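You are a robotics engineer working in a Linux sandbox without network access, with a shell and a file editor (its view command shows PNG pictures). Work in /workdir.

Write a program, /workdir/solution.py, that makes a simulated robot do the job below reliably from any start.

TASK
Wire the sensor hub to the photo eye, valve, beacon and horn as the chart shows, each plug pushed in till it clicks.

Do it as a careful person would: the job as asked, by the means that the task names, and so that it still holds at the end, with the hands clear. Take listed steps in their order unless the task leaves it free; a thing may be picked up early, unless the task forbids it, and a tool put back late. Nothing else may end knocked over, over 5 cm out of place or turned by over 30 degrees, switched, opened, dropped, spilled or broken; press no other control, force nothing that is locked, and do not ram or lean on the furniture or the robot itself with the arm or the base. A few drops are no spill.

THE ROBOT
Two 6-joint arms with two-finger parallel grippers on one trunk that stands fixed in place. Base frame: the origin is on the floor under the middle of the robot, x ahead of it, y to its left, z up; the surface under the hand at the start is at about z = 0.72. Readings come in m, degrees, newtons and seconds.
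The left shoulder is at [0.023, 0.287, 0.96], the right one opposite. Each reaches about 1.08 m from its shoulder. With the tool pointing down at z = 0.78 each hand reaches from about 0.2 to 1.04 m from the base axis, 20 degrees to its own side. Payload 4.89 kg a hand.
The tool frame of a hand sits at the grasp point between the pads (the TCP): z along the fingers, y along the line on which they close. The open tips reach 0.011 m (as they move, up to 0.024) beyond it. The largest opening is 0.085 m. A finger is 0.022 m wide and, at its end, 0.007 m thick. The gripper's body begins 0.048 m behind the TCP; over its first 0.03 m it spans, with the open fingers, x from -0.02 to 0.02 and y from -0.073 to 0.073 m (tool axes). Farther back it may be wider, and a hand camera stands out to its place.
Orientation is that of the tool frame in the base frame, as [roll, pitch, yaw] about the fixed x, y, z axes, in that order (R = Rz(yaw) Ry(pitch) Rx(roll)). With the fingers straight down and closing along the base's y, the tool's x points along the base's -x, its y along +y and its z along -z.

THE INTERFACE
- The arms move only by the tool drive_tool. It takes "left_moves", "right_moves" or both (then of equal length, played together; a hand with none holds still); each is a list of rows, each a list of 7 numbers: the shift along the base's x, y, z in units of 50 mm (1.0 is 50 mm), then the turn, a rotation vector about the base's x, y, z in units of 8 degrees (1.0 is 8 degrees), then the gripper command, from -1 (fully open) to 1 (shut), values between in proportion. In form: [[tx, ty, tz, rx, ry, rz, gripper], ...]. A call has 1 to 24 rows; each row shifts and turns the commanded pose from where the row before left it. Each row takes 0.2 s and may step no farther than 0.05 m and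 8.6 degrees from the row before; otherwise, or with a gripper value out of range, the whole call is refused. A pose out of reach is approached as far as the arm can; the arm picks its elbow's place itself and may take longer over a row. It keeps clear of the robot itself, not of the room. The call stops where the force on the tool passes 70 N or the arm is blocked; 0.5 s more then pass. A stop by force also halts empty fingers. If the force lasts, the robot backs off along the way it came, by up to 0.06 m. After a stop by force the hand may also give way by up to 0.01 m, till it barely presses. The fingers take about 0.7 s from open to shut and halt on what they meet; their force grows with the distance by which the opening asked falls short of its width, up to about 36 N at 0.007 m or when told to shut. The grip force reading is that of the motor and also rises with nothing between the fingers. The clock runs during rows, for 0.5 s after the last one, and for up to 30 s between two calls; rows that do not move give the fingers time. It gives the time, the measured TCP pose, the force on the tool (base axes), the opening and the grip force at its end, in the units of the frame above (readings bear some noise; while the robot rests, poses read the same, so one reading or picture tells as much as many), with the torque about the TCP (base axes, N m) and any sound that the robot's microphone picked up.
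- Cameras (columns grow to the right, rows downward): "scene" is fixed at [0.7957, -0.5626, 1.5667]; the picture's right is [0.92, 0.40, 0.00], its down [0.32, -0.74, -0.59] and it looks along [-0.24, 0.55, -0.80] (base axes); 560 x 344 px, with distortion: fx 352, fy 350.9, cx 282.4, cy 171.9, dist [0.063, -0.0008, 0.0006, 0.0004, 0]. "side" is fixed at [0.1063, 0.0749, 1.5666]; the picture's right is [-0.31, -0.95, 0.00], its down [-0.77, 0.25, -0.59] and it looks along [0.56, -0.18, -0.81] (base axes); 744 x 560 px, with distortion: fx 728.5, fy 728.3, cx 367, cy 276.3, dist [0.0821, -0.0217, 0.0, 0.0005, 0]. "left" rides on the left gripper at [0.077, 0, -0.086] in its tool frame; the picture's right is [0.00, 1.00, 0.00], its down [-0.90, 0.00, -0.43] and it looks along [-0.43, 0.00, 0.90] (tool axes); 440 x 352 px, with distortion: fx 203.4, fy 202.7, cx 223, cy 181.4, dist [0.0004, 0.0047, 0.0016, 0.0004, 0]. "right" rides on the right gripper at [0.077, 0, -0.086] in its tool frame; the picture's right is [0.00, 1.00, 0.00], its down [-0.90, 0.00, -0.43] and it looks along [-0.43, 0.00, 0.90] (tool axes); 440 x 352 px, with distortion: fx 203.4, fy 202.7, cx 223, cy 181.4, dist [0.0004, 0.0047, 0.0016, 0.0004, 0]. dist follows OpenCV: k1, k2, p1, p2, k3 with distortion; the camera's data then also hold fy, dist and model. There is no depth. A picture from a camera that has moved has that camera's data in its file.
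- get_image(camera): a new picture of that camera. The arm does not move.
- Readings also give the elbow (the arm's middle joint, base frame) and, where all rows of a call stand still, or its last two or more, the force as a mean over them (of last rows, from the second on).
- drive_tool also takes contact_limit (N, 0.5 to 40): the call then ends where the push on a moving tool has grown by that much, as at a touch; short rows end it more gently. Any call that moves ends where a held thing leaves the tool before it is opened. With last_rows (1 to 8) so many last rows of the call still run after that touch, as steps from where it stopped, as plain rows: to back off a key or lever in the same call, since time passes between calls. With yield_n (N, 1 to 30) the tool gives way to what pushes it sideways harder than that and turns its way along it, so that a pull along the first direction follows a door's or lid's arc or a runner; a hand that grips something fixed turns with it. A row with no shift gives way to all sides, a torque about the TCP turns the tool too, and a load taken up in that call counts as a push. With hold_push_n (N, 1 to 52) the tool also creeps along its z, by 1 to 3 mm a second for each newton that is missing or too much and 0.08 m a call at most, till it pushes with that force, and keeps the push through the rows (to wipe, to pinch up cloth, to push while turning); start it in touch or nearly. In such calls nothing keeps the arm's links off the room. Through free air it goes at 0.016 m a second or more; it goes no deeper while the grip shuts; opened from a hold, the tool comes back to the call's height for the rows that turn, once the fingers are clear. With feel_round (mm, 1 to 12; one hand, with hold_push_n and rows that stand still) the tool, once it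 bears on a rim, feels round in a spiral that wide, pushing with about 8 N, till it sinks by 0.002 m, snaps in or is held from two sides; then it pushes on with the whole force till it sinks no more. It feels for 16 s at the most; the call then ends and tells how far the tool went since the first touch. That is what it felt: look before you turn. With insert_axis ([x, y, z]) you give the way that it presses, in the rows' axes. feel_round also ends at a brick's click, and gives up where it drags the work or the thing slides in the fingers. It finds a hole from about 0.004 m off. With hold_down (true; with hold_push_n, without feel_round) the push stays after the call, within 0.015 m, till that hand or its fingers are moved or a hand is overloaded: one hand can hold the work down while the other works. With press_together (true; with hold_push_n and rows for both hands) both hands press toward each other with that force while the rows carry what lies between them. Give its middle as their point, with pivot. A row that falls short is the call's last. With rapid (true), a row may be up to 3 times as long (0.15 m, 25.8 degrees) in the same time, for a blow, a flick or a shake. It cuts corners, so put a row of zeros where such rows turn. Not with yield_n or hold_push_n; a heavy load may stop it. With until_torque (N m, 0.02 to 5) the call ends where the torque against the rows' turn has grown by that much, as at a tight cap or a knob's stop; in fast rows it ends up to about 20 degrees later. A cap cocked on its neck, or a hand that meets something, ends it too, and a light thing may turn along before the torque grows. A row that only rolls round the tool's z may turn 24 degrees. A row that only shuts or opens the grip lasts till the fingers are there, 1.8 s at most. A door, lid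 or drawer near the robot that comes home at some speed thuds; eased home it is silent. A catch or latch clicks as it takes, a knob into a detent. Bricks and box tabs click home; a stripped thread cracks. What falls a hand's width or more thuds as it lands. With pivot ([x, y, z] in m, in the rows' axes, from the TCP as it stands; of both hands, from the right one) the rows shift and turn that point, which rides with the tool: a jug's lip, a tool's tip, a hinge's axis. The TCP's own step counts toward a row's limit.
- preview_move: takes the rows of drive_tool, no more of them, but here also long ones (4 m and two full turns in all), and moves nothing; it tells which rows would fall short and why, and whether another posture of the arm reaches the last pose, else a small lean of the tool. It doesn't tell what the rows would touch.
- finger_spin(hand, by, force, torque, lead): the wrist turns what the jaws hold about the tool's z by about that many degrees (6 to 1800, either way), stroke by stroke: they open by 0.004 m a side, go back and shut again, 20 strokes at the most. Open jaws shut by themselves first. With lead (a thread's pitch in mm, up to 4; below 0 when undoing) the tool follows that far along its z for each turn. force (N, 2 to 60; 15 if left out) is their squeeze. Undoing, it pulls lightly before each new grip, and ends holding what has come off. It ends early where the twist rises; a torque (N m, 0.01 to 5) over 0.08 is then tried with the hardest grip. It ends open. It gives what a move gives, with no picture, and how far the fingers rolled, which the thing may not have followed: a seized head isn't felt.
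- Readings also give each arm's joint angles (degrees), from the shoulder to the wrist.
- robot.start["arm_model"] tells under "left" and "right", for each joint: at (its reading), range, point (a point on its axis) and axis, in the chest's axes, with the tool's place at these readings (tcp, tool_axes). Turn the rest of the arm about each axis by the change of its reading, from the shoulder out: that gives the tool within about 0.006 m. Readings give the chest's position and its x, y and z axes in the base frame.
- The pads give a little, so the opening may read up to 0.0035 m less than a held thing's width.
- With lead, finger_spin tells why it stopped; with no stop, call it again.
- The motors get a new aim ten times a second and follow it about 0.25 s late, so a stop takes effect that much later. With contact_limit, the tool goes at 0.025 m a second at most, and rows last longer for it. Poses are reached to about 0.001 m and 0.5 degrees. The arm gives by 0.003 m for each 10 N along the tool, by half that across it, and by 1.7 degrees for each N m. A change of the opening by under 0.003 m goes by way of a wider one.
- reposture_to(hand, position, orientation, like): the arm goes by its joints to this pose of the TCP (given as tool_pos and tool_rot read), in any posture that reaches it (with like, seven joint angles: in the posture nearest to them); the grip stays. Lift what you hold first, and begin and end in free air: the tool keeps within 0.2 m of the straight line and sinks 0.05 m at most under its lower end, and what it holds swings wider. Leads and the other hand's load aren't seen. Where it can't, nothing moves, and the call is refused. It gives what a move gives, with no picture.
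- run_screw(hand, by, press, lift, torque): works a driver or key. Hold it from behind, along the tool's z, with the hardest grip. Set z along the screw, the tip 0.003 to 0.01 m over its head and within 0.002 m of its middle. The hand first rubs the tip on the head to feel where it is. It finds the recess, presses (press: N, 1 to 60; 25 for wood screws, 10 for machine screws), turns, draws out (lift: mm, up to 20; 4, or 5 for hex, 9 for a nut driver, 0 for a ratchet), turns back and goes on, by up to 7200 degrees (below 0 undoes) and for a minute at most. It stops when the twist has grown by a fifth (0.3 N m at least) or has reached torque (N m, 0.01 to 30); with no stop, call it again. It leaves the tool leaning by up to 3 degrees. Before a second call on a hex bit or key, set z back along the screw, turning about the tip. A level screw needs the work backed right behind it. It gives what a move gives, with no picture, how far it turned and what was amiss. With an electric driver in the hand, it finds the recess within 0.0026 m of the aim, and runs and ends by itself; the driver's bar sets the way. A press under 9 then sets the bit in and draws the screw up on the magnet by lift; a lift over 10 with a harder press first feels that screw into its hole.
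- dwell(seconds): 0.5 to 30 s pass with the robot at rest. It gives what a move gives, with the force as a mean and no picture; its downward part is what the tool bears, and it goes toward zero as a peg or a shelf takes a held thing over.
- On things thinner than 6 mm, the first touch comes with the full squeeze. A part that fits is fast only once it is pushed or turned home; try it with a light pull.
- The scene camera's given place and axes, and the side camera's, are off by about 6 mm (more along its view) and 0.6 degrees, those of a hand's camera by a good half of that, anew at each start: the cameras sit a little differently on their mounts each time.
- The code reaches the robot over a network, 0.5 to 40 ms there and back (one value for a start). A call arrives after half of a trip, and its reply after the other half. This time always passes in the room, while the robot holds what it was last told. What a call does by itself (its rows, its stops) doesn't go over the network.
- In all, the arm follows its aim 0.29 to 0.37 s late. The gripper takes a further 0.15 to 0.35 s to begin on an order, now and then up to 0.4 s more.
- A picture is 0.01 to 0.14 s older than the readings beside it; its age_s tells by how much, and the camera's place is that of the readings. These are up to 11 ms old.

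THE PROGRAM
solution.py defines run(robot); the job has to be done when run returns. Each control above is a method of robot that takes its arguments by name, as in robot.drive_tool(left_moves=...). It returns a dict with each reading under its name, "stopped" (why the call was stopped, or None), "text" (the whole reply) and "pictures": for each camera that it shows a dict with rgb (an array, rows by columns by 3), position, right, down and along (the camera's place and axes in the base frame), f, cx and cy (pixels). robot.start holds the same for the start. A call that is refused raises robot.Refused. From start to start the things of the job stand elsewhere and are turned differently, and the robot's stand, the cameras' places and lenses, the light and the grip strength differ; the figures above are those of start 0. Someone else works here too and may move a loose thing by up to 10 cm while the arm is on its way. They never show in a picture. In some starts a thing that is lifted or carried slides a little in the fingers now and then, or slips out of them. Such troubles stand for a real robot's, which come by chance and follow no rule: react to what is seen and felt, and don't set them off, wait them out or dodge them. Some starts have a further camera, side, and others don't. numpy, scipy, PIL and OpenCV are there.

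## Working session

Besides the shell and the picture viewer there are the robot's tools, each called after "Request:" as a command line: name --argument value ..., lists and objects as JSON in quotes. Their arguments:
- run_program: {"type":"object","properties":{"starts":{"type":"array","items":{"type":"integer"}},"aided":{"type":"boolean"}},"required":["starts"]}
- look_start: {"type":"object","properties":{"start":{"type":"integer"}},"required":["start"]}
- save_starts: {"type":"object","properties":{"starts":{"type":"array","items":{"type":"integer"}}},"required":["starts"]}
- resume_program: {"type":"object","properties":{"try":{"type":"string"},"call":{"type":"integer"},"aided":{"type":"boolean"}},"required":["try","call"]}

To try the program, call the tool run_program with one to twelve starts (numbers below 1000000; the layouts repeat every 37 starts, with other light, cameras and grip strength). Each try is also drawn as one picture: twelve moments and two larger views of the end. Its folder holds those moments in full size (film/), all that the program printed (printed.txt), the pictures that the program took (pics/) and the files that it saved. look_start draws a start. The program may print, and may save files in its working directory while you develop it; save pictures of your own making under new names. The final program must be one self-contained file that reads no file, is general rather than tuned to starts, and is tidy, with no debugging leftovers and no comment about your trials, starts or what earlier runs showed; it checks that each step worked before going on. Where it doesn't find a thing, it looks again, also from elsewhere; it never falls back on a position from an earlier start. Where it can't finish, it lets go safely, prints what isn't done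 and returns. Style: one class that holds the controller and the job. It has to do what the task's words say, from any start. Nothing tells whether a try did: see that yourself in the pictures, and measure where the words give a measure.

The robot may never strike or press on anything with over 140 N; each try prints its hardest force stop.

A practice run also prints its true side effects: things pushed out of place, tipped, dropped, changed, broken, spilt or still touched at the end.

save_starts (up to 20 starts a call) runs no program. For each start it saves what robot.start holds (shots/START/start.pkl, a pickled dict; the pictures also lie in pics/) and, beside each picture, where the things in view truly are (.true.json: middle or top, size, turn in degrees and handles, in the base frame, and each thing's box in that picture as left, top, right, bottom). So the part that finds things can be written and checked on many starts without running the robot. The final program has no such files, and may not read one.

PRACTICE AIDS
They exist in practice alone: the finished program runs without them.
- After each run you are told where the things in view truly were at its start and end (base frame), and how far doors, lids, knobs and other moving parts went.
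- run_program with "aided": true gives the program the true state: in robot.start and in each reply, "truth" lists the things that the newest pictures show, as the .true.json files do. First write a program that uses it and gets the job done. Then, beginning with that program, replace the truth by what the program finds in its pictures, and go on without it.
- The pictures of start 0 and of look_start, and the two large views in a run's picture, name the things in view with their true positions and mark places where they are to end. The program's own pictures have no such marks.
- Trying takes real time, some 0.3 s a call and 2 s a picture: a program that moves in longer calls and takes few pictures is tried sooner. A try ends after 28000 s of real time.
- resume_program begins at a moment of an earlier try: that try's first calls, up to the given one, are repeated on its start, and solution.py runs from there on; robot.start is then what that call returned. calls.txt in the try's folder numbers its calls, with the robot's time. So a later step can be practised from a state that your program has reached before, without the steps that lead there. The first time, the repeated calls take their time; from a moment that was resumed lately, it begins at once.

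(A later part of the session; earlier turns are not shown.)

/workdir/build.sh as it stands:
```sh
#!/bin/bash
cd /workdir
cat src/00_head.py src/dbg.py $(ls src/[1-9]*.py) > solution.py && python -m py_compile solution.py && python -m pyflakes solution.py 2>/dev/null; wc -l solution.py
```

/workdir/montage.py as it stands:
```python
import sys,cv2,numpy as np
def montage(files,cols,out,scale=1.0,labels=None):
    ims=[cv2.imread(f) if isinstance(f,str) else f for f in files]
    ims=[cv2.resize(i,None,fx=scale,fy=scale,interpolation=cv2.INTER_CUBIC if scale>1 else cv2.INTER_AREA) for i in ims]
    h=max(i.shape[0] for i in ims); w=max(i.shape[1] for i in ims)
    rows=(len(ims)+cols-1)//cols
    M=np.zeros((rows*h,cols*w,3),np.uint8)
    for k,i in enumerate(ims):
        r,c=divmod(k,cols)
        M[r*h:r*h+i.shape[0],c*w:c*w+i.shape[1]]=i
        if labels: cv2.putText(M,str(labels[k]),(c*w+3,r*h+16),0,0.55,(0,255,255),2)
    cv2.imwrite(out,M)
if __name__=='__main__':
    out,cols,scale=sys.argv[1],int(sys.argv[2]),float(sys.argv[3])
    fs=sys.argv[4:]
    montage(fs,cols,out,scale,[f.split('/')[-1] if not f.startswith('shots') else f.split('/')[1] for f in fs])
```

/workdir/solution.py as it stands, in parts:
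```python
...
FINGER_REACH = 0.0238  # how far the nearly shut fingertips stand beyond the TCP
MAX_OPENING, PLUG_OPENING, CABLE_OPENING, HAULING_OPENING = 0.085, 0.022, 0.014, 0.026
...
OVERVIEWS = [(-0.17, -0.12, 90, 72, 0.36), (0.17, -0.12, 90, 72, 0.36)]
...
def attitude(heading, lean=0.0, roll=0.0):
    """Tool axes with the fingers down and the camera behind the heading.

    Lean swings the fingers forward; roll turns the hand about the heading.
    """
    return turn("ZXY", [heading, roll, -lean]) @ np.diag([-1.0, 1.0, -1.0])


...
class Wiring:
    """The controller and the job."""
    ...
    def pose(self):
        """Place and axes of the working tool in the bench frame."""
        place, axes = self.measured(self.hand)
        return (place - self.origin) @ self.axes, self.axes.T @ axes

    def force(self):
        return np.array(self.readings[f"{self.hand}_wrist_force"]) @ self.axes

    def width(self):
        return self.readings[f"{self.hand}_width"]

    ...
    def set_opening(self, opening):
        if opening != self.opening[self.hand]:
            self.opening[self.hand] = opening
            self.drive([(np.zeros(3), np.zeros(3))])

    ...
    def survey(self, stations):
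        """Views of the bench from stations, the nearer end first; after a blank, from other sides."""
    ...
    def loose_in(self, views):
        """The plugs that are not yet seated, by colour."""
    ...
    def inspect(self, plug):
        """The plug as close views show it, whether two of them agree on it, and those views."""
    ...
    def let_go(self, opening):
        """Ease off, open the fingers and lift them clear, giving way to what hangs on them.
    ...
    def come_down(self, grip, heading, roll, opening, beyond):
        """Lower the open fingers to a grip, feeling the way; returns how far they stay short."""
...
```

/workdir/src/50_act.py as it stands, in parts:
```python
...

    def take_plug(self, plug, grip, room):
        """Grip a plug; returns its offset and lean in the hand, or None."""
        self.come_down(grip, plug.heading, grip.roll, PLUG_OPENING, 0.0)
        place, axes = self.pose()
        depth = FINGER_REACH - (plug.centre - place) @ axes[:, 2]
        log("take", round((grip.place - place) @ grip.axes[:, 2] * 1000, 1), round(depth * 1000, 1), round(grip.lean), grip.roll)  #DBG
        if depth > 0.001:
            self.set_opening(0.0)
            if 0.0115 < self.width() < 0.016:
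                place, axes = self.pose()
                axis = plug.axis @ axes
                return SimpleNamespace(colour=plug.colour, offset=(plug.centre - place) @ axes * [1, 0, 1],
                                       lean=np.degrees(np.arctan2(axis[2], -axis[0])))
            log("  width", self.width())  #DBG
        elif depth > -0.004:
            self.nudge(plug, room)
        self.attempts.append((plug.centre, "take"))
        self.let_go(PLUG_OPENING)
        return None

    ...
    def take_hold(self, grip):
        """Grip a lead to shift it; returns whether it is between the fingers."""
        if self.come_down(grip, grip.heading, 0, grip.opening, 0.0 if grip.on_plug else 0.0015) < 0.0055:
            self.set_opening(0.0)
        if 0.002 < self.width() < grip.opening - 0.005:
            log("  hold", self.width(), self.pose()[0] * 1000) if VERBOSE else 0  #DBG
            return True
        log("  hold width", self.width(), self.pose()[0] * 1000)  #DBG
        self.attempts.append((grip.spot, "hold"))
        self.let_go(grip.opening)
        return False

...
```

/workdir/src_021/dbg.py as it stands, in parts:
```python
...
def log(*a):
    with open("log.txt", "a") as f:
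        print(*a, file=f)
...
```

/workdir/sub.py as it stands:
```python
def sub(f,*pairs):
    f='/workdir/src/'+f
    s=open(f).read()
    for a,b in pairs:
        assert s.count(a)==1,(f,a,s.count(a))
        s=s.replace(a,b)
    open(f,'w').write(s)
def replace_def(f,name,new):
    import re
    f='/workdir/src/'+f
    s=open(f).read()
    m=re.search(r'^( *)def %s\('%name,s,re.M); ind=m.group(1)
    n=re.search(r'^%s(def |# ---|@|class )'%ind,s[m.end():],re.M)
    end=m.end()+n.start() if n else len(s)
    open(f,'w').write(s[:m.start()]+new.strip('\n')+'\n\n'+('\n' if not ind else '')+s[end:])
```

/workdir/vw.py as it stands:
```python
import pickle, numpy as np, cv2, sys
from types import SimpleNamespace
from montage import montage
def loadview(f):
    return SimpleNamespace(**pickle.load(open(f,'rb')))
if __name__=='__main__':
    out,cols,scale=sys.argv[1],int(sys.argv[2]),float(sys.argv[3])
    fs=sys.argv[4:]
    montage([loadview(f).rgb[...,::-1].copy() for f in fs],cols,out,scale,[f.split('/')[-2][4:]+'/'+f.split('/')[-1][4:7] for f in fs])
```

```bash
cd /workdir && R=runs/022_start1485; python vw.py /tmp/a.png 4 1.05 $R/view0{44,45,60,61}.pkl runs/022_start1491/view0{48,49}.pkl runs/022_start1496/view0{68,69}.pkl; python an.py 012 013 014 016 017 018 019 021 022 -a | grep -oE "depth[0-9.]+;.*" | cut -c1-60 | sed 's/DROP.*/(drop)/; s/; seated.*//; s/; lost.*//' | sort -t h -k2 -n | awk '{printf "%s | ", $0}'; echo; grep -A14 -m1 "^take .* 1.6 " runs/022_start1491/log.txt | cut -c1-170;  grep -B8 -A8 -m1 "^HOOKED" runs/022_start1491/log.txt | cut -c1-170
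```

```text
depth0.0; nudge [-13.7 -2.5 0. ]; SETBACK | depth0.1; nudge [ 6.3 19. -0. ]; SETBACK | depth0.1; nudge [-13.9 14.4 0. ]; SETBACK | depth0.2; nudge [-3.5 27.8 0. ]; SETBACK | depth0.3; nudge [ 5.4 27.5 -0. ]; SETBACK | depth0.3; nudge [ 6. 27.4 -0. ]; SETBACK | depth0.7; nudge [10.5 -9.2 0. ]; SETBACK | depth0.9; nudge [-14.6 13.7 0. ]; SETBACK | depth1.0; SETBACK | depth1.0; nudge [ -3.4 -13.6 0. ]; SETBACK | depth1.0; nudge [ 1. 20. -0.]; SETBACK | depth1.0; nudge [ 1.5 13.9 -0. ]; SETBACK | depth1.0; nudge [ 4.3 19.5 -0. ]; SETBACK | depth1.0; nudge [-2.6 19.8 0. ]; SETBACK | depth1.1; SLID[-23.0, 1.0, 0.0139][-25.5, 1.0, 0.0147]; push | depth1.1; ok | depth1.1; ok | depth1.2; SETBACK | depth1.2; ok | depth1.2; ok | depth1.3; ok | depth1.3; ok | depth1.3; ok | depth1.4; ok | depth1.4; width 0.0026; SETBACK | depth1.5; (drop) | depth1.5; ok | depth1.5; ok | depth1.5; ok | depth1.6; pushed [ 0.6 3.6 -0.3]; felt [1.3 8.7 1. ] heard:  | depth1.7; (drop) | depth1.7; ok | depth1.7; ok | depth1.7; ok | depth1.7; ok | depth1.7; ok | depth1.7; ok | depth1.7; ok | depth1.7; pushed [ 0.4 -9.3 0.1]; felt [1.2 0.6 2.3] heard:  | depth1.7; pushed [ 0.6 -11.3 0.3]; felt [ 0.7 -0.1 -1.8] hea | depth1.7; width 0.0035; SETBACK | depth1.8; (drop) | depth1.8; ok | depth1.8; ok | depth1.8; ok | depth1.9; (drop) | depth1.9; (drop) | depth1.9; STOP<1 (right hand): the force on the tool passed  | depth1.9; ok | depth1.9; ok | depth1.9; ok | depth1.9; ok | depth2.0; (drop) | depth2.0; ok | depth2.0; ok | depth2.0; pushed [ -0.1 -13.1 -2.2]; felt [ 4.2 -0.7 -4.4];  | depth2.1; (drop) | depth2.1; ok | depth2.1; ok | depth2.1; ok | depth2.1; ok | depth2.1; ok | depth2.1; ok | depth2.1; ok | depth2.1; ok | depth2.1; ok | depth2.1; pushed [ 0.8 -10.2 -0.1]; felt [ 0.8 0.7 -1.3] hea | depth2.2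; ok | depth2.2; ok | depth2.2; ok | depth2.2; pushed [ -0.3 -11.9 -0.9]; felt [-0.1 -1.1 -2.4] h | depth2.3; SLID[-12.0, 1.0, 0.0142][-19.0, 1.0, 0.0142]; SETB | depth2.3; ok | depth2.3; ok | depth2.3; ok | depth2.3; ok | depth2.3; ok | depth2.3; ok | depth2.4; SLID[-22.0, 1.0, 0.0146][-19.0, 1.0, 0.0137]; ok | depth2.4; ok | depth2.4; ok | depth2.5; ok | depth2.5; ok | depth2.5; ok | depth2.5; ok | depth2.6; (drop) | depth2.6; ok | depth2.6; ok | depth2.7; ok | depth2.7; ok | depth2.7; ok | depth2.8; ok | depth2.8; ok | depth2.8; ok | depth2.8; ok | depth2.9; ok | depth2.9; ok | depth2.9; ok | depth3.0; (drop) | depth3.0; ok | depth3.0; width 0.0163; SETBACK | depth3.1; ok | depth3.1; ok | depth3.1; ok | depth3.1; ok | depth3.2; ok | depth3.2; ok | depth3.3; ok | depth3.3; ok | 
take 3.9 1.6 3 0
drive 371.2 [ 207.3 -202.    29.5] [ 0.6 -0.6  0.3] 0.0142  
VIEW 50
held -31.0 1.0 0.0142
drive 374.7 [ 188.  -202.1   79.4] [-0.   0.3 -0.4] 0.0142  
drive 383.2 [ 65.  -60.5  71.4] [ 0.1  0.5 -0.2] 0.0142  
drive 385.5 [ 63.4 -39.1  51.8] [ 0.   0.  -0.2] 0.0142  
VIEW 51
held -30.5 0.92 0.0142
drive 389.0 [ 63.7 -16.3  52.3] [ 0.8 -9.4 -0.1] 0.0142  
pushed [ 0.6  3.6 -0.3] 
drive 389.9 [ 63.7 -17.   52.2] [ 1.3  3.7 -1.3] 0.0142  
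drive 399.7 [ 64.3 -11.1  53.6] [ 0.1 -3.1 -0.1] 0.0139 stopped in row 10 (right hand): it sank and bears again, or is held fr ['the right tool went since the first touch
felt [1.3 8.7 1. ] heard: snap
drive 400.6 [ 64.3 -11.1  53.6] [ 0.4 -2.7 -0.5] 0.0139  
drive 389.0 [ 63.7 -16.3  52.3] [ 0.8 -9.4 -0.1] 0.0142  
pushed [ 0.6  3.6 -0.3] 
drive 389.9 [ 63.7 -17.   52.2] [ 1.3  3.7 -1.3] 0.0142  
drive 399.7 [ 64.3 -11.1  53.6] [ 0.1 -3.1 -0.1] 0.0139 stopped in row 10 (right hand): it sank and bears again, or is held fr ['the right tool went since the first touch
felt [1.3 8.7 1. ] heard: snap
drive 400.6 [ 64.3 -11.1  53.6] [ 0.4 -2.7 -0.5] 0.0139  
drive 401.9 [ 64.5 -11.3  54. ] [ 0.6 -1.   0.8] 0.0222  
drive 402.9 [ 64.2 -11.6  54.5] [ 0.1 -0.3 -0.8] 0.0222 stopped in row 1 (right hand): the force on the tool changed by as muc 
HOOKED [ 64.2 -11.6  54.5] [ 0.1 -0.3 -0.8]
drive 403.8 [ 64.9 -11.3  52.6] [-0.4 -3.5 -2.2] 0.0222 stopped in row 2 (right hand): the force on the tool changed by as muc 
drive 407.2 [ 63.8  -9.9 119.2] [-0.6 -0.2  0. ] 0.0222  
drive 408.7 [ 63.8  -9.9 119.3] [ 0.2 -0.1 -1. ] 0.0503  
drive 411.0 [ 172.  -150.   256.7] [-0.1 -0.1 -0.5] 0.0222  
VIEW 52
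drive 413.8 [-172.1 -153.8  257. ] [ 0.8  0.8 -0.3] 0.0222  
VIEW 53
survey [('green', [-153.0, -201.0], 173, 0.89), ('green', [287.0, -200.0], 5, 0.88)]
```

View /tmp/a.png

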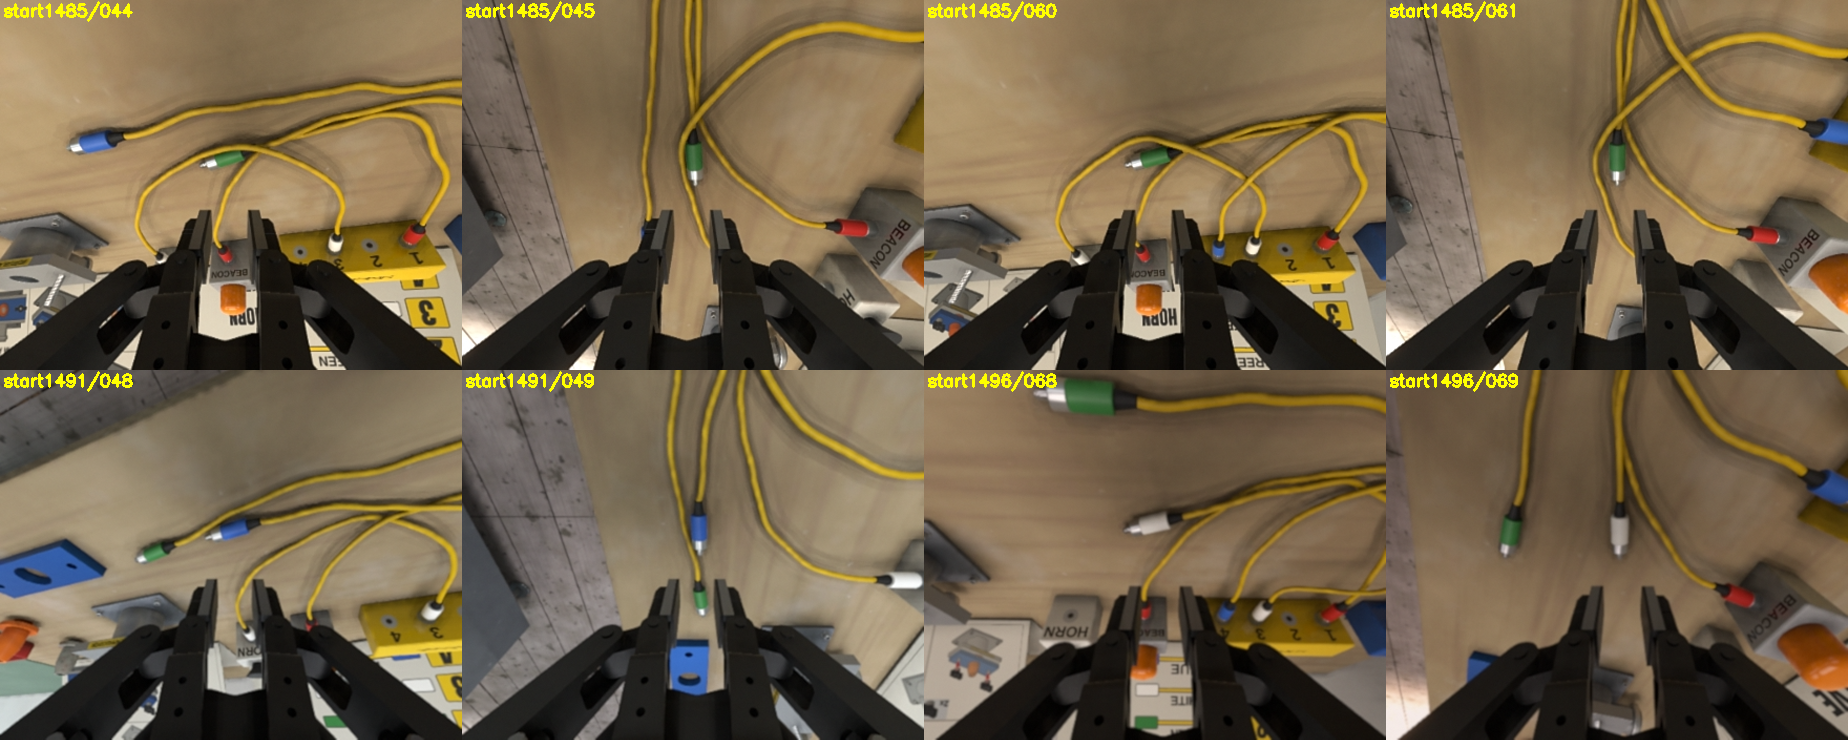

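```bash
cd /workdir && ./build.sh && cat > exp_wedge.py <<'E'


def _wire(self):
    self.set_opening(PLUG_OPENING)
    views = self.survey(OVERVIEWS)
    loose = self.loose_in(views)
    plug = min((p for ps in loose.values() for p in ps if p.centre[0] < 0), key=lambda p: p.centre[1])
    for depth in (0.002, 0.001, 0.0003, -0.0004, -0.001, -0.002, -0.003):
        plug, sure, close = self.inspect(plug)
        axes = attitude(plug.heading, 3)
        grip = SimpleNamespace(place=plug.centre - (FINGER_REACH - depth) * axes[:, 2], axes=axes, lean=3)
        self.come_down(grip, plug.heading, 0, PLUG_OPENING, 0.0)
        z = self.pose()[0][2]
        self.set_opening(0.011)
        print(f"depth {1000 * (FINGER_REACH - z + 0.007):.1f} light: width {self.width()} force {self.force()} rise {1000 * (self.pose()[0][2] - z):.1f} grip {self.readings['right_grip_force']}", end=" ")
        if self.width() > 0.0135 and self.force()[2] < 3:
            self.set_opening(0.0)
            print(f"full: width {self.width()} force {self.force()} rise {1000 * (self.pose()[0][2] - z):.1f}", end="")
        print()
        self.let_go(PLUG_OPENING)


Wiring.wire = _wire
E
cat exp_wedge.py >> solution.py
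```

```text
1583 solution.py
```

Request:
run_program --starts '[1532,1520]'

```text
start 1532: the program ran to its end; ended at 209 s after 103 calls; force stops 0; side effects: none; picture: runs/023_start1532/film.png
truly, at the start (base frame, m): lead with red plugs middle [0.737, -0.018, 0.723]; red plug middle [0.605, 0.164, 0.727], turned 30.0 degrees; red plug middle [0.864, -0.203, 0.727], turned -149.0 degrees; lead with green plugs middle [0.568, -0.101, 0.723]; green plug middle [0.71, -0.275, 0.727], turned 50.0 degrees; green plug middle [0.424, 0.073, 0.727], turned -130.0 degrees; lead with white plugs middle [0.697, -0.002, 0.725]; white plug middle [0.518, 0.134, 0.727], turned -127.0 degrees; white plug middle [0.871, -0.143, 0.727], turned -133.0 degrees; lead with blue plugs middle [0.673, 0.031, 0.725]; blue plug middle [0.793, -0.158, 0.727], turned 28.0 degrees; blue plug middle [0.53, 0.204, 0.727], turned 41.0 degrees; wiring chart middle [0.899, 0.206, 0.853], turned -55.0 degrees; clamp plate middle [0.877, -0.382, 0.726], turned -45.0 degrees
truly, at the end (base frame, m): lead with red plugs middle [0.737, -0.018, 0.723]; red plug middle [0.605, 0.164, 0.727], turned 30.0 degrees; red plug middle [0.864, -0.203, 0.727], turned -149.0 degrees; lead with green plugs middle [0.567, -0.101, 0.723]; green plug middle [0.709, -0.275, 0.727], turned -142.0 degrees; green plug middle [0.424, 0.073, 0.727], turned -142.0 degrees; lead with white plugs middle [0.697, -0.002, 0.725]; white plug middle [0.518, 0.134, 0.727], turned -127.0 degrees; white plug middle [0.871, -0.143, 0.727], turned -133.0 degrees; lead with blue plugs middle [0.673, 0.031, 0.725]; blue plug middle [0.793, -0.158, 0.727], turned 28.0 degrees; blue plug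 middle [0.53, 0.204, 0.727], turned 41.0 degrees
depth 1.1 light: width 0.0145 force [-0.3  0.6 -0.3] rise 0.0 grip 9.3 full: width 0.0145 force [-0.2 -0.4 -0.2] rise 0.0
depth 0.7 light: width 0.0144 force [-0.4  0.6 -1.1] rise -0.2 grip 9.0 full: width 0.0144 force [ 0.1 -0.9  0.8] rise -0.2
depth 1.2 light: width 0.0143 force [ 0.1 -0.3 -0.3] rise -0.2 grip 9.1 full: width 0.0143 force [-0.4  0.2 -0.5] rise -0.3
depth -0.7 light: width 0.0141 force [0.  0.8 0.3] rise 0.0 grip 8.9 full: width 0.0141 force [-0.1 -0.1 -0.4] rise -0.1
depth 1.2 light: width 0.0143 force [-0.6 -0.6 -0.1] rise 0.0 grip 9.2 full: width 0.0143 force [ 0.6 -0.6  0.3] rise 0.0
depth -3.5 light: width 0.0122 force [-1.3 -0.1  0.5] rise 0.0 grip 1.7 
depth -3.6 light: width 0.0116 force [-0.1  1.   0.4] rise 0.2 grip 1.4 
Not done: no plug in eye, valve, port 1, port 2, port 3, port 4, beacon, horn.
setbacks {} clock 209.2 views 23

start 1520: the program ran to its end; ended at 201 s after 102 calls; force stops 0; side effects: none; picture: runs/023_start1520/film.png
truly, at the start (base frame, m): lead with red plugs middle [0.734, 0.081, 0.723]; red plug middle [0.511, 0.103, 0.727], turned -84.0 degrees; red plug middle [0.958, 0.058, 0.727], turned -100.0 degrees; lead with green plugs middle [0.664, -0.057, 0.723]; green plug middle [0.889, -0.061, 0.727], turned 99.0 degrees; green plug middle [0.439, -0.054, 0.727], turned -80.0 degrees; lead with white plugs middle [0.623, 0.142, 0.723]; white plug middle [0.399, 0.136, 0.727], turned 87.0 degrees; white plug middle [0.848, 0.147, 0.727], turned -139.0 degrees; lead with blue plugs middle [0.569, -0.007, 0.723]; blue plug middle [0.793, 0.008, 0.727], turned 95.0 degrees; blue plug middle [0.344, -0.024, 0.727], turned 93.0 degrees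; wiring chart middle [0.585, 0.417, 0.853], turned 13.0 degrees
truly, at the end (base frame, m): lead with red plugs middle [0.734, 0.081, 0.723]; red plug middle [0.511, 0.103, 0.727], turned -84.0 degrees; red plug middle [0.958, 0.058, 0.727], turned -100.0 degrees; lead with green plugs middle [0.664, -0.059, 0.723]; green plug middle [0.889, -0.061, 0.727], turned 110.0 degrees; green plug middle [0.439, -0.061, 0.727], turned 21.0 degrees; lead with white plugs middle [0.623, 0.142, 0.723]; white plug middle [0.399, 0.136, 0.727], turned 87.0 degrees; white plug middle [0.848, 0.147, 0.727], turned -139.0 degrees; lead with blue plugs middle [0.569, -0.007, 0.723]; blue plug middle [0.793, 0.008, 0.727], turned 95.0 degrees; blue plug middle [0.344, -0.024, 0.727], turned 93.0 degrees
depth 2.1 light: width 0.0144 force [-1.2 -0.8 -0.5] rise 0.0 grip 12.6 full: width 0.0144 force [ 0.6 -0.9 -0.1] rise 0.1
depth 1.4 light: width 0.0145 force [-0.9  0.6  0.4] rise 0.0 grip 12.5 full: width 0.0145 force [ 1.2 -0.3 -0.4] rise -0.1
depth 0.1 light: width 0.014 force [ 0.7 -0.2 -0.2] rise 0.2 grip 9.5 full: width 0.0138 force [-0.   0.2 -0.6] rise 0.2
depth 0.0 light: width 0.014 force [ 0.1  0.4 -0.5] rise -0.1 grip 9.5 full: width 0.014 force [ 0.1  0.6 -0.6] rise -0.1
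depth -1.9 light: width 0.0129 force [0.2 0.7 0.7] rise -0.1 grip 5.5 
depth -1.8 light: width 0.0133 force [ 0.3 -0.4 -0.2] rise -0.2 grip 8.5 
depth -2.0 light: width 0.012 force [0.5 0.3 1.1] rise 0.5 grip 2.6 
Not done: no plug in eye, valve, port 1, port 2, port 3, port 4, beacon, horn.
setbacks {} clock 200.7 views 23
```

```bash
cd /workdir && python - <<'E'
from sub import sub
sub('50_act.py',
('''    def take_plug(self, plug, grip, room):''','''    def squeeze(self):
        """Shut the fingers in steps; returns False as soon as they ride up on what they meet."""
        resting = self.force()[2]
        for opening in (*np.arange(self.opening[self.hand] - 0.006, 0.007, -0.004), 0.0):
            self.set_opening(opening)
            if self.force()[2] > resting + 8:
                log("WEDGE", opening, self.width(), self.force())  #DBG
                return False
        return True

    def take_plug(self, plug, grip, room):'''),
('''            self.set_opening(0.0)
            if 0.0115 < self.width() < 0.016:''','''            if self.squeeze() and 0.0115 < self.width() < 0.016:'''),
('''        if self.come_down(grip, grip.heading, 0, grip.opening, 0.0 if grip.on_plug else 0.0015) < 0.0055:
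            self.set_opening(0.0)
        if 0.002 < self.width() < grip.opening - 0.005:
''','''        short = self.come_down(grip, grip.heading, 0, grip.opening, 0.0 if grip.on_plug else 0.0015)
        if short < 0.0055 and self.squeeze() and 0.002 < self.width() < grip.opening - 0.005:
'''))
E
./build.sh
```

```text
1591 solution.py
```

Request:
run_program --starts '[1497,1498,1501,1503,1505,1506,1507,1508,1509,1512,1513,1514]'

```text
start 1497: the program ran to its end; ended at 515 s after 255 calls; force stops 0; side effects: none; picture: runs/024_start1497/film.png
truly, at the start (base frame, m): lead with red plugs middle [0.685, -0.11, 0.725]; red plug middle [0.512, 0.034, 0.727], turned -127.0 degrees; red plug middle [0.86, -0.251, 0.727], turned -126.0 degrees; lead with green plugs middle [0.624, -0.178, 0.723]; green plug middle [0.806, -0.31, 0.727], turned 65.0 degrees; green plug middle [0.441, -0.047, 0.727], turned -115.0 degrees; lead with white plugs middle [0.768, -0.056, 0.723]; white plug middle [0.612, 0.106, 0.727], turned 38.0 degrees; lead with blue plugs middle [0.608, -0.073, 0.723]; blue plug middle [0.811, -0.171, 0.727], turned 66.0 degrees; blue plug middle [0.419, 0.047, 0.727], turned 51.0 degrees; clamp plate middle [0.877, -0.452, 0.726], turned -45.0 degrees; wing nut middle [0.979, -0.562, 0.733], turned -45.0 degrees
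truly, at the end (base frame, m): lead with red plugs middle [0.66, -0.11, 0.738]; red plug middle [0.661, 0.043, 0.75], turned 135.0 degrees; red plug middle [0.819, -0.115, 0.75], turned -45.0 degrees; lead with green plugs middle [0.537, 0.015, 0.736]; green plug middle [0.691, 0.013, 0.75], turned -66.0 degrees; green plug middle [0.529, 0.175, 0.75], turned -50.0 degrees; lead with white plugs middle [0.723, -0.169, 0.735]; white plug middle [0.72, -0.016, 0.75], turned -52.0 degrees; white plug middle [0.882, -0.178, 0.75], turned 146.0 degrees; lead with blue plugs middle [0.599, -0.047, 0.734]; blue plug middle [0.75, -0.046, 0.75], turned 141.0 degrees; blue plug middle [0.592, 0.112, 0.75], turned 152.0 degrees
All eight plugs clicked home.
setbacks {'port 3': 0.25, 'beacon': 0.25} clock 515.2 views 66

start 1498: the program ran to its end; ended at 538 s after 260 calls; force stops 0; side effects: none; picture: runs/024_start1498/film.png
truly, at the start (base frame, m): lead with red plugs middle [0.767, -0.039, 0.725]; red plug middle [0.628, 0.137, 0.727], turned -146.0 degrees; red plug middle [0.912, -0.21, 0.727], turned -140.0 degrees; lead with green plugs middle [0.589, -0.031, 0.723]; green plug middle [0.744, -0.194, 0.727], turned 54.0 degrees; green plug middle [0.433, 0.131, 0.727], turned -126.0 degrees; lead with white plugs middle [0.674, 0.043, 0.725]; white plug middle [0.519, 0.204, 0.727], turned 44.0 degrees; white plug middle [0.814, -0.132, 0.727], turned 33.0 degrees; lead with blue plugs middle [0.758, 0.047, 0.723]; blue plug middle [0.905, -0.123, 0.727], turned 42.0 degrees; blue plug middle [0.61, 0.216, 0.727], turned 40.0 degrees; wiring chart middle [0.904, 0.292, 0.853], turned -45.0 degrees
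truly, at the end (base frame, m): lead with red plugs middle [0.731, -0.039, 0.734]; red plug middle [0.732, 0.114, 0.75], turned 136.0 degrees; red plug middle [0.889, -0.044, 0.75], turned -45.0 degrees; lead with green plugs middle [0.607, 0.086, 0.735]; green plug middle [0.761, 0.084, 0.749], turned -55.0 degrees; green plug middle [0.599, 0.246, 0.75], turned -59.0 degrees; lead with white plugs middle [0.795, -0.1, 0.735]; white plug middle [0.791, 0.054, 0.75], turned -48.0 degrees; white plug middle [0.953, -0.108, 0.75], turned 137.0 degrees; lead with blue plugs middle [0.669, 0.025, 0.736]; blue plug middle [0.821, 0.025, 0.75], turned 138.0 degrees; blue plug middle [0.663, 0.182, 0.75], turned -55.0 degrees; wiring chart middle [0.904, 0.292, 0.853], turned -45.0 degrees
All eight plugs clicked home.
setbacks {'valve': 0.5} clock 537.7 views 66

start 1501: the program ran to its end; ended at 538 s after 257 calls; force stops 0; side effects: none; picture: runs/024_start1501/film.png
truly, at the start (base frame, m): lead with red plugs middle [0.772, -0.014, 0.723]; red plug middle [0.579, 0.101, 0.727], turned -103.0 degrees; red plug middle [0.965, -0.13, 0.727], turned -126.0 degrees; lead with green plugs middle [0.733, -0.066, 0.725]; green plug middle [0.924, -0.186, 0.727], turned -125.0 degrees; green plug middle [0.531, 0.03, 0.727], turned -112.0 degrees; lead with white plugs middle [0.709, 0.13, 0.723]; white plug middle [0.551, 0.289, 0.727], turned 40.0 degrees; white plug middle [0.866, -0.031, 0.727], turned 174.0 degrees; lead with blue plugs middle [0.627, 0.007, 0.723]; blue plug middle [0.793, -0.141, 0.727], turned -127.0 degrees; blue plug middle [0.463, 0.159, 0.727], turned 47.0 degrees; wiring chart middle [1.009, 0.212, 0.853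], turned -58.0 degrees
truly, at the end (base frame, m): lead with red plugs middle [0.73, -0.037, 0.733]; red plug middle [0.732, 0.114, 0.75], turned -64.0 degrees; red plug middle [0.889, -0.044, 0.75], turned 134.0 degrees; lead with green plugs middle [0.618, 0.081, 0.734]; green plug middle [0.762, 0.084, 0.75], turned -44.0 degrees; green plug middle [0.6, 0.246, 0.75], turned 136.0 degrees; lead with white plugs middle [0.787, -0.063, 0.741]; white plug middle [0.791, 0.054, 0.75], turned -49.0 degrees; white plug middle [0.953, -0.107, 0.75], turned 135.0 degrees; lead with blue plugs middle [0.667, 0.025, 0.739]; blue plug middle [0.821, 0.024, 0.75], turned -42.0 degrees; blue plug middle [0.663, 0.182, 0.75], turned -122.0 degrees
All eight plugs clicked home.
setbacks {'beacon': 0.25, 'horn': 0.25} clock 537.8 views 66

start 1503: the program ran to its end; ended at 669 s after 317 calls; force stops 0; side effects: none; picture: runs/024_start1503/film.png
truly, at the start (base frame, m): lead with red plugs middle [0.627, 0.121, 0.723]; red plug middle [0.402, 0.113, 0.727], turned -76.0 degrees; red plug middle [0.851, 0.128, 0.727], turned -92.0 degrees; lead with green plugs middle [0.697, 0.035, 0.723]; green plug middle [0.918, 0.073, 0.727], turned 102.0 degrees; green plug middle [0.473, 0.027, 0.727], turned 83.0 degrees; lead with white plugs middle [0.572, 0.065, 0.723]; white plug middle [0.348, 0.053, 0.727], turned 87.0 degrees; white plug middle [0.797, 0.075, 0.727], turned -106.0 degrees; lead with blue plugs middle [0.575, -0.012, 0.723]; blue plug middle [0.799, 0.001, 0.727], turned 94.0 degrees; blue plug middle [0.351, -0.027, 0.727], turned 94.0 degrees; wiring chart middle [0.636, 0.437, 0.853], turned -4.0 degrees
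truly, at the end (base frame, m): lead with red plugs middle [0.687, 0.041, 0.733]; red plug middle [0.587, 0.148, 0.75], turned -140.0 degrees; red plug middle [0.81, 0.147, 0.75], turned -5.0 degrees; lead with green plugs middle [0.519, 0.04, 0.735]; green plug middle [0.629, 0.148, 0.75], turned 3.0 degrees; green plug middle [0.4, 0.148, 0.75], turned -174.0 degrees; lead with white plugs middle [0.772, 0.045, 0.736]; white plug middle [0.671, 0.148, 0.75], turned -149.0 degrees; white plug middle [0.9, 0.147, 0.75], turned -179.0 degrees; lead with blue plugs middle [0.602, 0.04, 0.736]; blue plug middle [0.713, 0.148, 0.75], turned 0.0 degrees; blue plug middle [0.49, 0.148, 0.75], turned -23.0 degrees
All eight plugs clicked home.
setbacks {'port 2': 1.25, 'beacon': 1.25, 'horn': 0.25} clock 669.5 views 83

start 1505: the program ran to its end; ended at 621 s after 296 calls; force stops 0; side effects: none; picture: runs/024_start1505/film.png
truly, at the start (base frame, m): lead with red plugs middle [0.733, -0.07, 0.728]; red plug middle [0.522, 0.009, 0.727], turned 72.0 degrees; red plug middle [0.937, -0.164, 0.727], turned 60.0 degrees; lead with green plugs middle [0.556, -0.059, 0.723]; green plug middle [0.706, -0.226, 0.727], turned 46.0 degrees; green plug middle [0.409, 0.112, 0.727], turned -123.0 degrees; lead with white plugs middle [0.659, 0.027, 0.723]; white plug middle [0.515, 0.199, 0.727], turned 33.0 degrees; white plug middle [0.8, -0.148, 0.727], turned -142.0 degrees; lead with blue plugs middle [0.609, 0.002, 0.723]; blue plug middle [0.745, -0.176, 0.727], turned 38.0 degrees; blue plug middle [0.47, 0.18, 0.727], turned 37.0 degrees
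truly, at the end (base frame, m): lead with red plugs middle [0.698, -0.075, 0.736]; red plug middle [0.696, 0.078, 0.75], turned -45.0 degrees; red plug middle [0.854, -0.079, 0.75], turned 135.0 degrees; lead with green plugs middle [0.572, 0.051, 0.735]; green plug middle [0.726, 0.049, 0.75], turned -46.0 degrees; green plug middle [0.564, 0.211, 0.75], turned -85.0 degrees; lead with white plugs middle [0.755, -0.13, 0.737]; white plug middle [0.756, 0.019, 0.75], turned -48.0 degrees; white plug middle [0.917, -0.143, 0.75], turned -46.0 degrees; lead with blue plugs middle [0.632, -0.01, 0.736]; blue plug middle [0.785, -0.011, 0.75], turned 136.0 degrees; blue plug middle [0.628, 0.147, 0.75], turned -47.0 degrees
All eight plugs clicked home.
setbacks {'beacon': 1.25, 'horn': 0.5} clock 620.8 views 75

start 1506: the program ran to its end; ended at 1478 s after 727 calls; force stops 0; side effects: none; picture: runs/024_start1506/film.png
truly, at the start (base frame, m): lead with red plugs middle [0.719, 0.078, 0.724]; red plug middle [0.497, 0.115, 0.727], turned -107.0 degrees; red plug middle [0.94, 0.041, 0.727], turned -100.0 degrees; lead with green plugs middle [0.563, -0.038, 0.723]; green plug middle [0.787, -0.023, 0.727], turned -91.0 degrees; green plug middle [0.339, -0.038, 0.727], turned -100.0 degrees; lead with white plugs middle [0.649, 0.119, 0.723]; white plug middle [0.425, 0.102, 0.727], turned 90.0 degrees; white plug middle [0.873, 0.136, 0.727], turned -120.0 degrees; lead with blue plugs middle [0.631, -0.03, 0.725]; blue plug middle [0.851, -0.079, 0.727], turned 79.0 degrees; blue plug middle [0.411, 0.012, 0.727], turned 80.0 degrees; wiring chart middle [0.55, 0.368, 0.853], turned 7.0 degrees
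truly, at the end (base frame, m): lead with red plugs middle [0.715, 0.041, 0.735]; red plug middle [0.587, 0.148, 0.75], turned 0.0 degrees; red plug middle [0.81, 0.147, 0.75], turned -5.0 degrees; lead with green plugs middle [0.518, 0.04, 0.734]; green plug middle [0.629, 0.147, 0.75], turned -1.0 degrees; green plug middle [0.4, 0.148, 0.75], turned -179.0 degrees; lead with white plugs middle [0.76, 0.049, 0.74]; white plug middle [0.671, 0.147, 0.75], turned 179.0 degrees; white plug middle [0.9, 0.147, 0.75], turned 179.0 degrees; lead with blue plugs middle [0.634, 0.056, 0.739]; blue plug middle [0.713, 0.147, 0.749], turned -176.0 degrees; blue plug middle [0.491, 0.146, 0.75], turned -4.0 degrees; wiring chart middle [0.55, 0.368, 0.853], turned 7.0 degrees
All eight plugs clicked home.
setbacks {'port 1': 11.5, 'port 3': 2.25, 'horn': 0.25} clock 1477.9 views 175

start 1507: the program ran to its end; ended at 575 s after 278 calls; force stops 0; side effects: none; picture: runs/024_start1507/film.png
truly, at the start (base frame, m): lead with red plugs middle [0.767, 0.045, 0.723]; red plug middle [0.617, 0.212, 0.727], turned -120.0 degrees; red plug middle [0.918, -0.121, 0.727], turned -143.0 degrees; lead with green plugs middle [0.683, -0.124, 0.723]; green plug middle [0.836, -0.288, 0.727], turned 54.0 degrees; green plug middle [0.528, 0.04, 0.727], turned -126.0 degrees; lead with white plugs middle [0.751, -0.052, 0.723]; white plug middle [0.605, 0.118, 0.727], turned 17.0 degrees; white plug middle [0.882, -0.232, 0.727], turned -150.0 degrees; lead with blue plugs middle [0.672, 0.081, 0.725]; blue plug middle [0.768, -0.12, 0.727], turned -150.0 degrees; blue plug middle [0.544, 0.257, 0.727], turned -127.0 degrees
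truly, at the end (base frame, m): lead with red plugs middle [0.732, -0.04, 0.734]; red plug middle [0.732, 0.114, 0.75], turned -43.0 degrees; red plug middle [0.889, -0.044, 0.75], turned 145.0 degrees; lead with green plugs middle [0.607, 0.086, 0.735]; green plug middle [0.761, 0.084, 0.75], turned -49.0 degrees; green plug middle [0.599, 0.246, 0.75], turned 151.0 degrees; lead with white plugs middle [0.794, -0.1, 0.735]; white plug middle [0.791, 0.054, 0.75], turned -47.0 degrees; white plug middle [0.953, -0.107, 0.75], turned 136.0 degrees; lead with blue plugs middle [0.664, 0.029, 0.739]; blue plug middle [0.821, 0.025, 0.75], turned 136.0 degrees; blue plug middle [0.663, 0.182, 0.75], turned -44.0 degrees; wiring chart middle [0.868, 0.305, 0.853], turned -39.0 degrees
All eight plugs clicked home.
setbacks {'port 1': 0.5, 'beacon': 0.25} clock 575.0 views 70

start 1508: the program ran to its end; ended at 609 s after 284 calls; force stops 0; side effects: none; picture: runs/024_start1508/film.png
truly, at the start (base frame, m): lead with red plugs middle [0.777, -0.051, 0.723]; red plug middle [0.647, 0.132, 0.727], turned -133.0 degrees; red plug middle [0.907, -0.234, 0.727], turned -148.0 degrees; lead with green plugs middle [0.645, -0.106, 0.723]; green plug middle [0.786, -0.281, 0.727], turned 50.0 degrees; green plug middle [0.503, 0.068, 0.727], turned -131.0 degrees; lead with white plugs middle [0.731, 0.106, 0.723]; white plug middle [0.583, 0.275, 0.727], turned 37.0 degrees; white plug middle [0.879, -0.063, 0.727], turned 171.0 degrees; lead with blue plugs middle [0.647, 0.024, 0.723]; blue plug middle [0.799, -0.142, 0.727], turned 43.0 degrees; blue plug middle [0.493, 0.188, 0.727], turned 42.0 degrees; wiring chart middle [0.938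, 0.249, 0.853], turned -34.0 degrees
truly, at the end (base frame, m): lead with red plugs middle [0.733, -0.042, 0.736]; red plug middle [0.732, 0.114, 0.75], turned 137.0 degrees; red plug middle [0.889, -0.044, 0.75], turned -48.0 degrees; lead with green plugs middle [0.608, 0.085, 0.735]; green plug middle [0.761, 0.084, 0.75], turned 136.0 degrees; green plug middle [0.599, 0.246, 0.75], turned 136.0 degrees; lead with white plugs middle [0.795, -0.101, 0.736]; white plug middle [0.791, 0.054, 0.75], turned -45.0 degrees; white plug middle [0.953, -0.108, 0.75], turned 135.0 degrees; lead with blue plugs middle [0.666, 0.027, 0.734]; blue plug middle [0.821, 0.025, 0.75], turned -52.0 degrees; blue plug middle [0.663, 0.182, 0.75], turned 145.0 degrees; wiring chart middle [0.938, 0.249, 0.853], turned -34.0 degrees
All eight plugs clicked home.
setbacks {'port 3': 0.5, 'horn': 0.25} clock 608.7 views 70

start 1509: the program ran to its end; ended at 466 s after 238 calls; force stops 0; side effects: none; picture: runs/024_start1509/film.png
truly, at the start (base frame, m): lead with red plugs middle [0.644, 0.019, 0.725]; red plug middle [0.495, 0.185, 0.727], turned -126.0 degrees; red plug middle [0.752, -0.172, 0.727], turned -160.0 degrees; lead with green plugs middle [0.572, -0.172, 0.723]; green plug middle [0.751, -0.308, 0.727], turned 63.0 degrees; green plug middle [0.393, -0.036, 0.727], turned -117.0 degrees; lead with white plugs middle [0.686, -0.024, 0.725]; white plug middle [0.545, 0.152, 0.727], turned -140.0 degrees; white plug middle [0.83, -0.197, 0.727], turned -141.0 degrees; lead with blue plugs middle [0.641, -0.15, 0.723]; blue plug middle [0.829, -0.273, 0.727], turned 58.0 degrees; blue plug middle [0.452, -0.029, 0.727], turned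 56.0 degrees; clamp plate middle [0.877, -0.452, 0.726], turned -45.0 degrees; wiring chart middle [0.877, 0.215, 0.853], turned -47.0 degrees; wing nut middle [0.979, -0.562, 0.733], turned -45.0 degrees
truly, at the end (base frame, m): lead with red plugs middle [0.659, -0.108, 0.733]; red plug middle [0.661, 0.043, 0.75], turned 137.0 degrees; red plug middle [0.819, -0.115, 0.75], turned 138.0 degrees; lead with green plugs middle [0.536, 0.016, 0.735]; green plug middle [0.691, 0.013, 0.75], turned -44.0 degrees; green plug middle [0.529, 0.175, 0.75], turned 142.0 degrees; lead with white plugs middle [0.72, -0.167, 0.735]; white plug middle [0.72, -0.016, 0.75], turned 133.0 degrees; white plug middle [0.882, -0.178, 0.75], turned -61.0 degrees; lead with blue plugs middle [0.596, -0.044, 0.735]; blue plug middle [0.75, -0.046, 0.75], turned -48.0 degrees; blue plug middle [0.592, 0.112, 0.75], turned -64.0 degrees
All eight plugs clicked home.
setbacks {'port 1': 0.25} clock 466.2 views 62

start 1512: the program ran to its end; ended at 502 s after 237 calls; force stops 0; side effects: none; picture: runs/024_start1512/film.png
truly, at the start (base frame, m): lead with red plugs middle [0.745, -0.053, 0.723]; red plug middle [0.577, 0.096, 0.727], turned -121.0 degrees; red plug middle [0.913, -0.203, 0.727], turned -136.0 degrees; lead with green plugs middle [0.669, -0.094, 0.723]; green plug middle [0.839, -0.24, 0.727], turned 60.0 degrees; green plug middle [0.498, 0.052, 0.727], turned -120.0 degrees; lead with white plugs middle [0.686, 0.07, 0.723]; white plug middle [0.51, 0.21, 0.727], turned 46.0 degrees; white plug middle [0.861, -0.071, 0.727], turned -167.0 degrees; lead with blue plugs middle [0.614, 0.013, 0.723]; blue plug middle [0.768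, -0.151, 0.727], turned 44.0 degrees; blue plug middle [0.46, 0.177, 0.727], turned 42.0 degrees; wiring chart middle [0.958, 0.187, 0.853], turned -29.0 degrees
truly, at the end (base frame, m): lead with red plugs middle [0.732, -0.04, 0.735]; red plug middle [0.732, 0.114, 0.75], turned 138.0 degrees; red plug middle [0.889, -0.044, 0.75], turned 151.0 degrees; lead with green plugs middle [0.607, 0.086, 0.736]; green plug middle [0.761, 0.084, 0.75], turned -48.0 degrees; green plug middle [0.599, 0.246, 0.75], turned 141.0 degrees; lead with white plugs middle [0.795, -0.101, 0.735]; white plug middle [0.791, 0.054, 0.75], turned -59.0 degrees; white plug middle [0.952, -0.107, 0.75], turned 133.0 degrees; lead with blue plugs middle [0.666, 0.026, 0.735]; blue plug middle [0.821, 0.025, 0.75], turned -50.0 degrees; blue plug middle [0.663, 0.182, 0.75], turned 166.0 degrees; wiring chart middle [0.958, 0.187, 0.853], turned -29.0 degrees
All eight plugs clicked home.
setbacks {'horn': 0.25} clock 501.8 views 62

start 1513: the program ran to its end; ended at 599 s after 294 calls; force stops 0; side effects: none; picture: runs/024_start1513/film.png
truly, at the start (base frame, m): lead with red plugs middle [0.779, -0.027, 0.723]; red plug middle [0.624, 0.136, 0.727], turned -125.0 degrees; red plug middle [0.934, -0.19, 0.727], turned -140.0 degrees; lead with green plugs middle [0.819, 0.011, 0.725]; green plug middle [0.972, -0.154, 0.727], turned -138.0 degrees; green plug middle [0.664, 0.173, 0.727], turned -135.0 degrees; lead with white plugs middle [0.711, 0.116, 0.723]; white plug middle [0.545, 0.267, 0.727], turned 40.0 degrees; white plug middle [0.875, -0.038, 0.727], turned 60.0 degrees; lead with blue plugs middle [0.695, -0.04, 0.723];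 blue plug middle [0.847, -0.205, 0.727], turned 43.0 degrees; blue plug middle [0.541, 0.124, 0.727], turned 42.0 degrees
truly, at the end (base frame, m): lead with red plugs middle [0.763, 0.001, 0.734]; red plug middle [0.767, 0.149, 0.75], turned 137.0 degrees; red plug middle [0.925, -0.009, 0.75], turned 146.0 degrees; lead with green plugs middle [0.655, 0.116, 0.735]; green plug middle [0.797, 0.119, 0.75], turned 135.0 degrees; green plug middle [0.635, 0.281, 0.75], turned -45.0 degrees; lead with white plugs middle [0.821, -0.025, 0.739]; white plug middle [0.826, 0.09, 0.75], turned 134.0 degrees; white plug middle [0.988, -0.072, 0.75], turned 136.0 degrees; lead with blue plugs middle [0.702, 0.061, 0.737]; blue plug middle [0.856, 0.06, 0.75], turned 137.0 degrees; blue plug middle [0.698, 0.218, 0.75], turned -46.0 degrees; wiring chart middle [1.018, 0.281, 0.853], turned -28.0 degrees
All eight plugs clicked home.
setbacks {'port 2': 0.25, 'horn': 1.5} clock 598.7 views 74

start 1514: the program ran to its end; ended at 494 s after 253 calls; force stops 0; side effects: none; picture: runs/024_start1514/film.png
truly, at the start (base frame, m): lead with red plugs middle [0.676, -0.138, 0.724]; red plug middle [0.524, 0.023, 0.727], turned -135.0 degrees; red plug middle [0.858, -0.266, 0.727], turned -117.0 degrees; lead with green plugs middle [0.632, -0.151, 0.723]; green plug middle [0.8, -0.3, 0.727], turned 58.0 degrees; green plug middle [0.462, -0.003, 0.727], turned -119.0 degrees; lead with white plugs middle [0.665, 0.02, 0.723]; white plug middle [0.52, 0.191, 0.727], turned 34.0 degrees; white plug middle [0.809, -0.153, 0.727], turned -158.0 degrees; lead with blue plugs middle [0.574, -0.03, 0.726]; blue plug middle [0.685, -0.225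, 0.728], turned 16.0 degrees; blue plug middle [0.45, 0.158, 0.727], turned 36.0 degrees; wiring chart middle [0.938, 0.115, 0.853], turned -47.0 degrees; clamp plate middle [0.912, -0.417, 0.726], turned -45.0 degrees
truly, at the end (base frame, m): lead with red plugs middle [0.708, -0.083, 0.736]; red plug middle [0.696, 0.078, 0.749], turned -43.0 degrees; red plug middle [0.854, -0.079, 0.75], turned 135.0 degrees; lead with green plugs middle [0.571, 0.051, 0.735]; green plug middle [0.726, 0.049, 0.75], turned -43.0 degrees; green plug middle [0.564, 0.211, 0.75], turned -56.0 degrees; lead with white plugs middle [0.759, -0.135, 0.734]; white plug middle [0.756, 0.019, 0.75], turned 138.0 degrees; white plug middle [0.918, -0.143, 0.75], turned 157.0 degrees; lead with blue plugs middle [0.646, 0.001, 0.736]; blue plug middle [0.785, -0.011, 0.75], turned 135.0 degrees; blue plug middle [0.628, 0.147, 0.75], turned -45.0 degrees
All eight plugs clicked home.
setbacks {'port 1': 1, 'port 4': 1} clock 494.2 views 66
```

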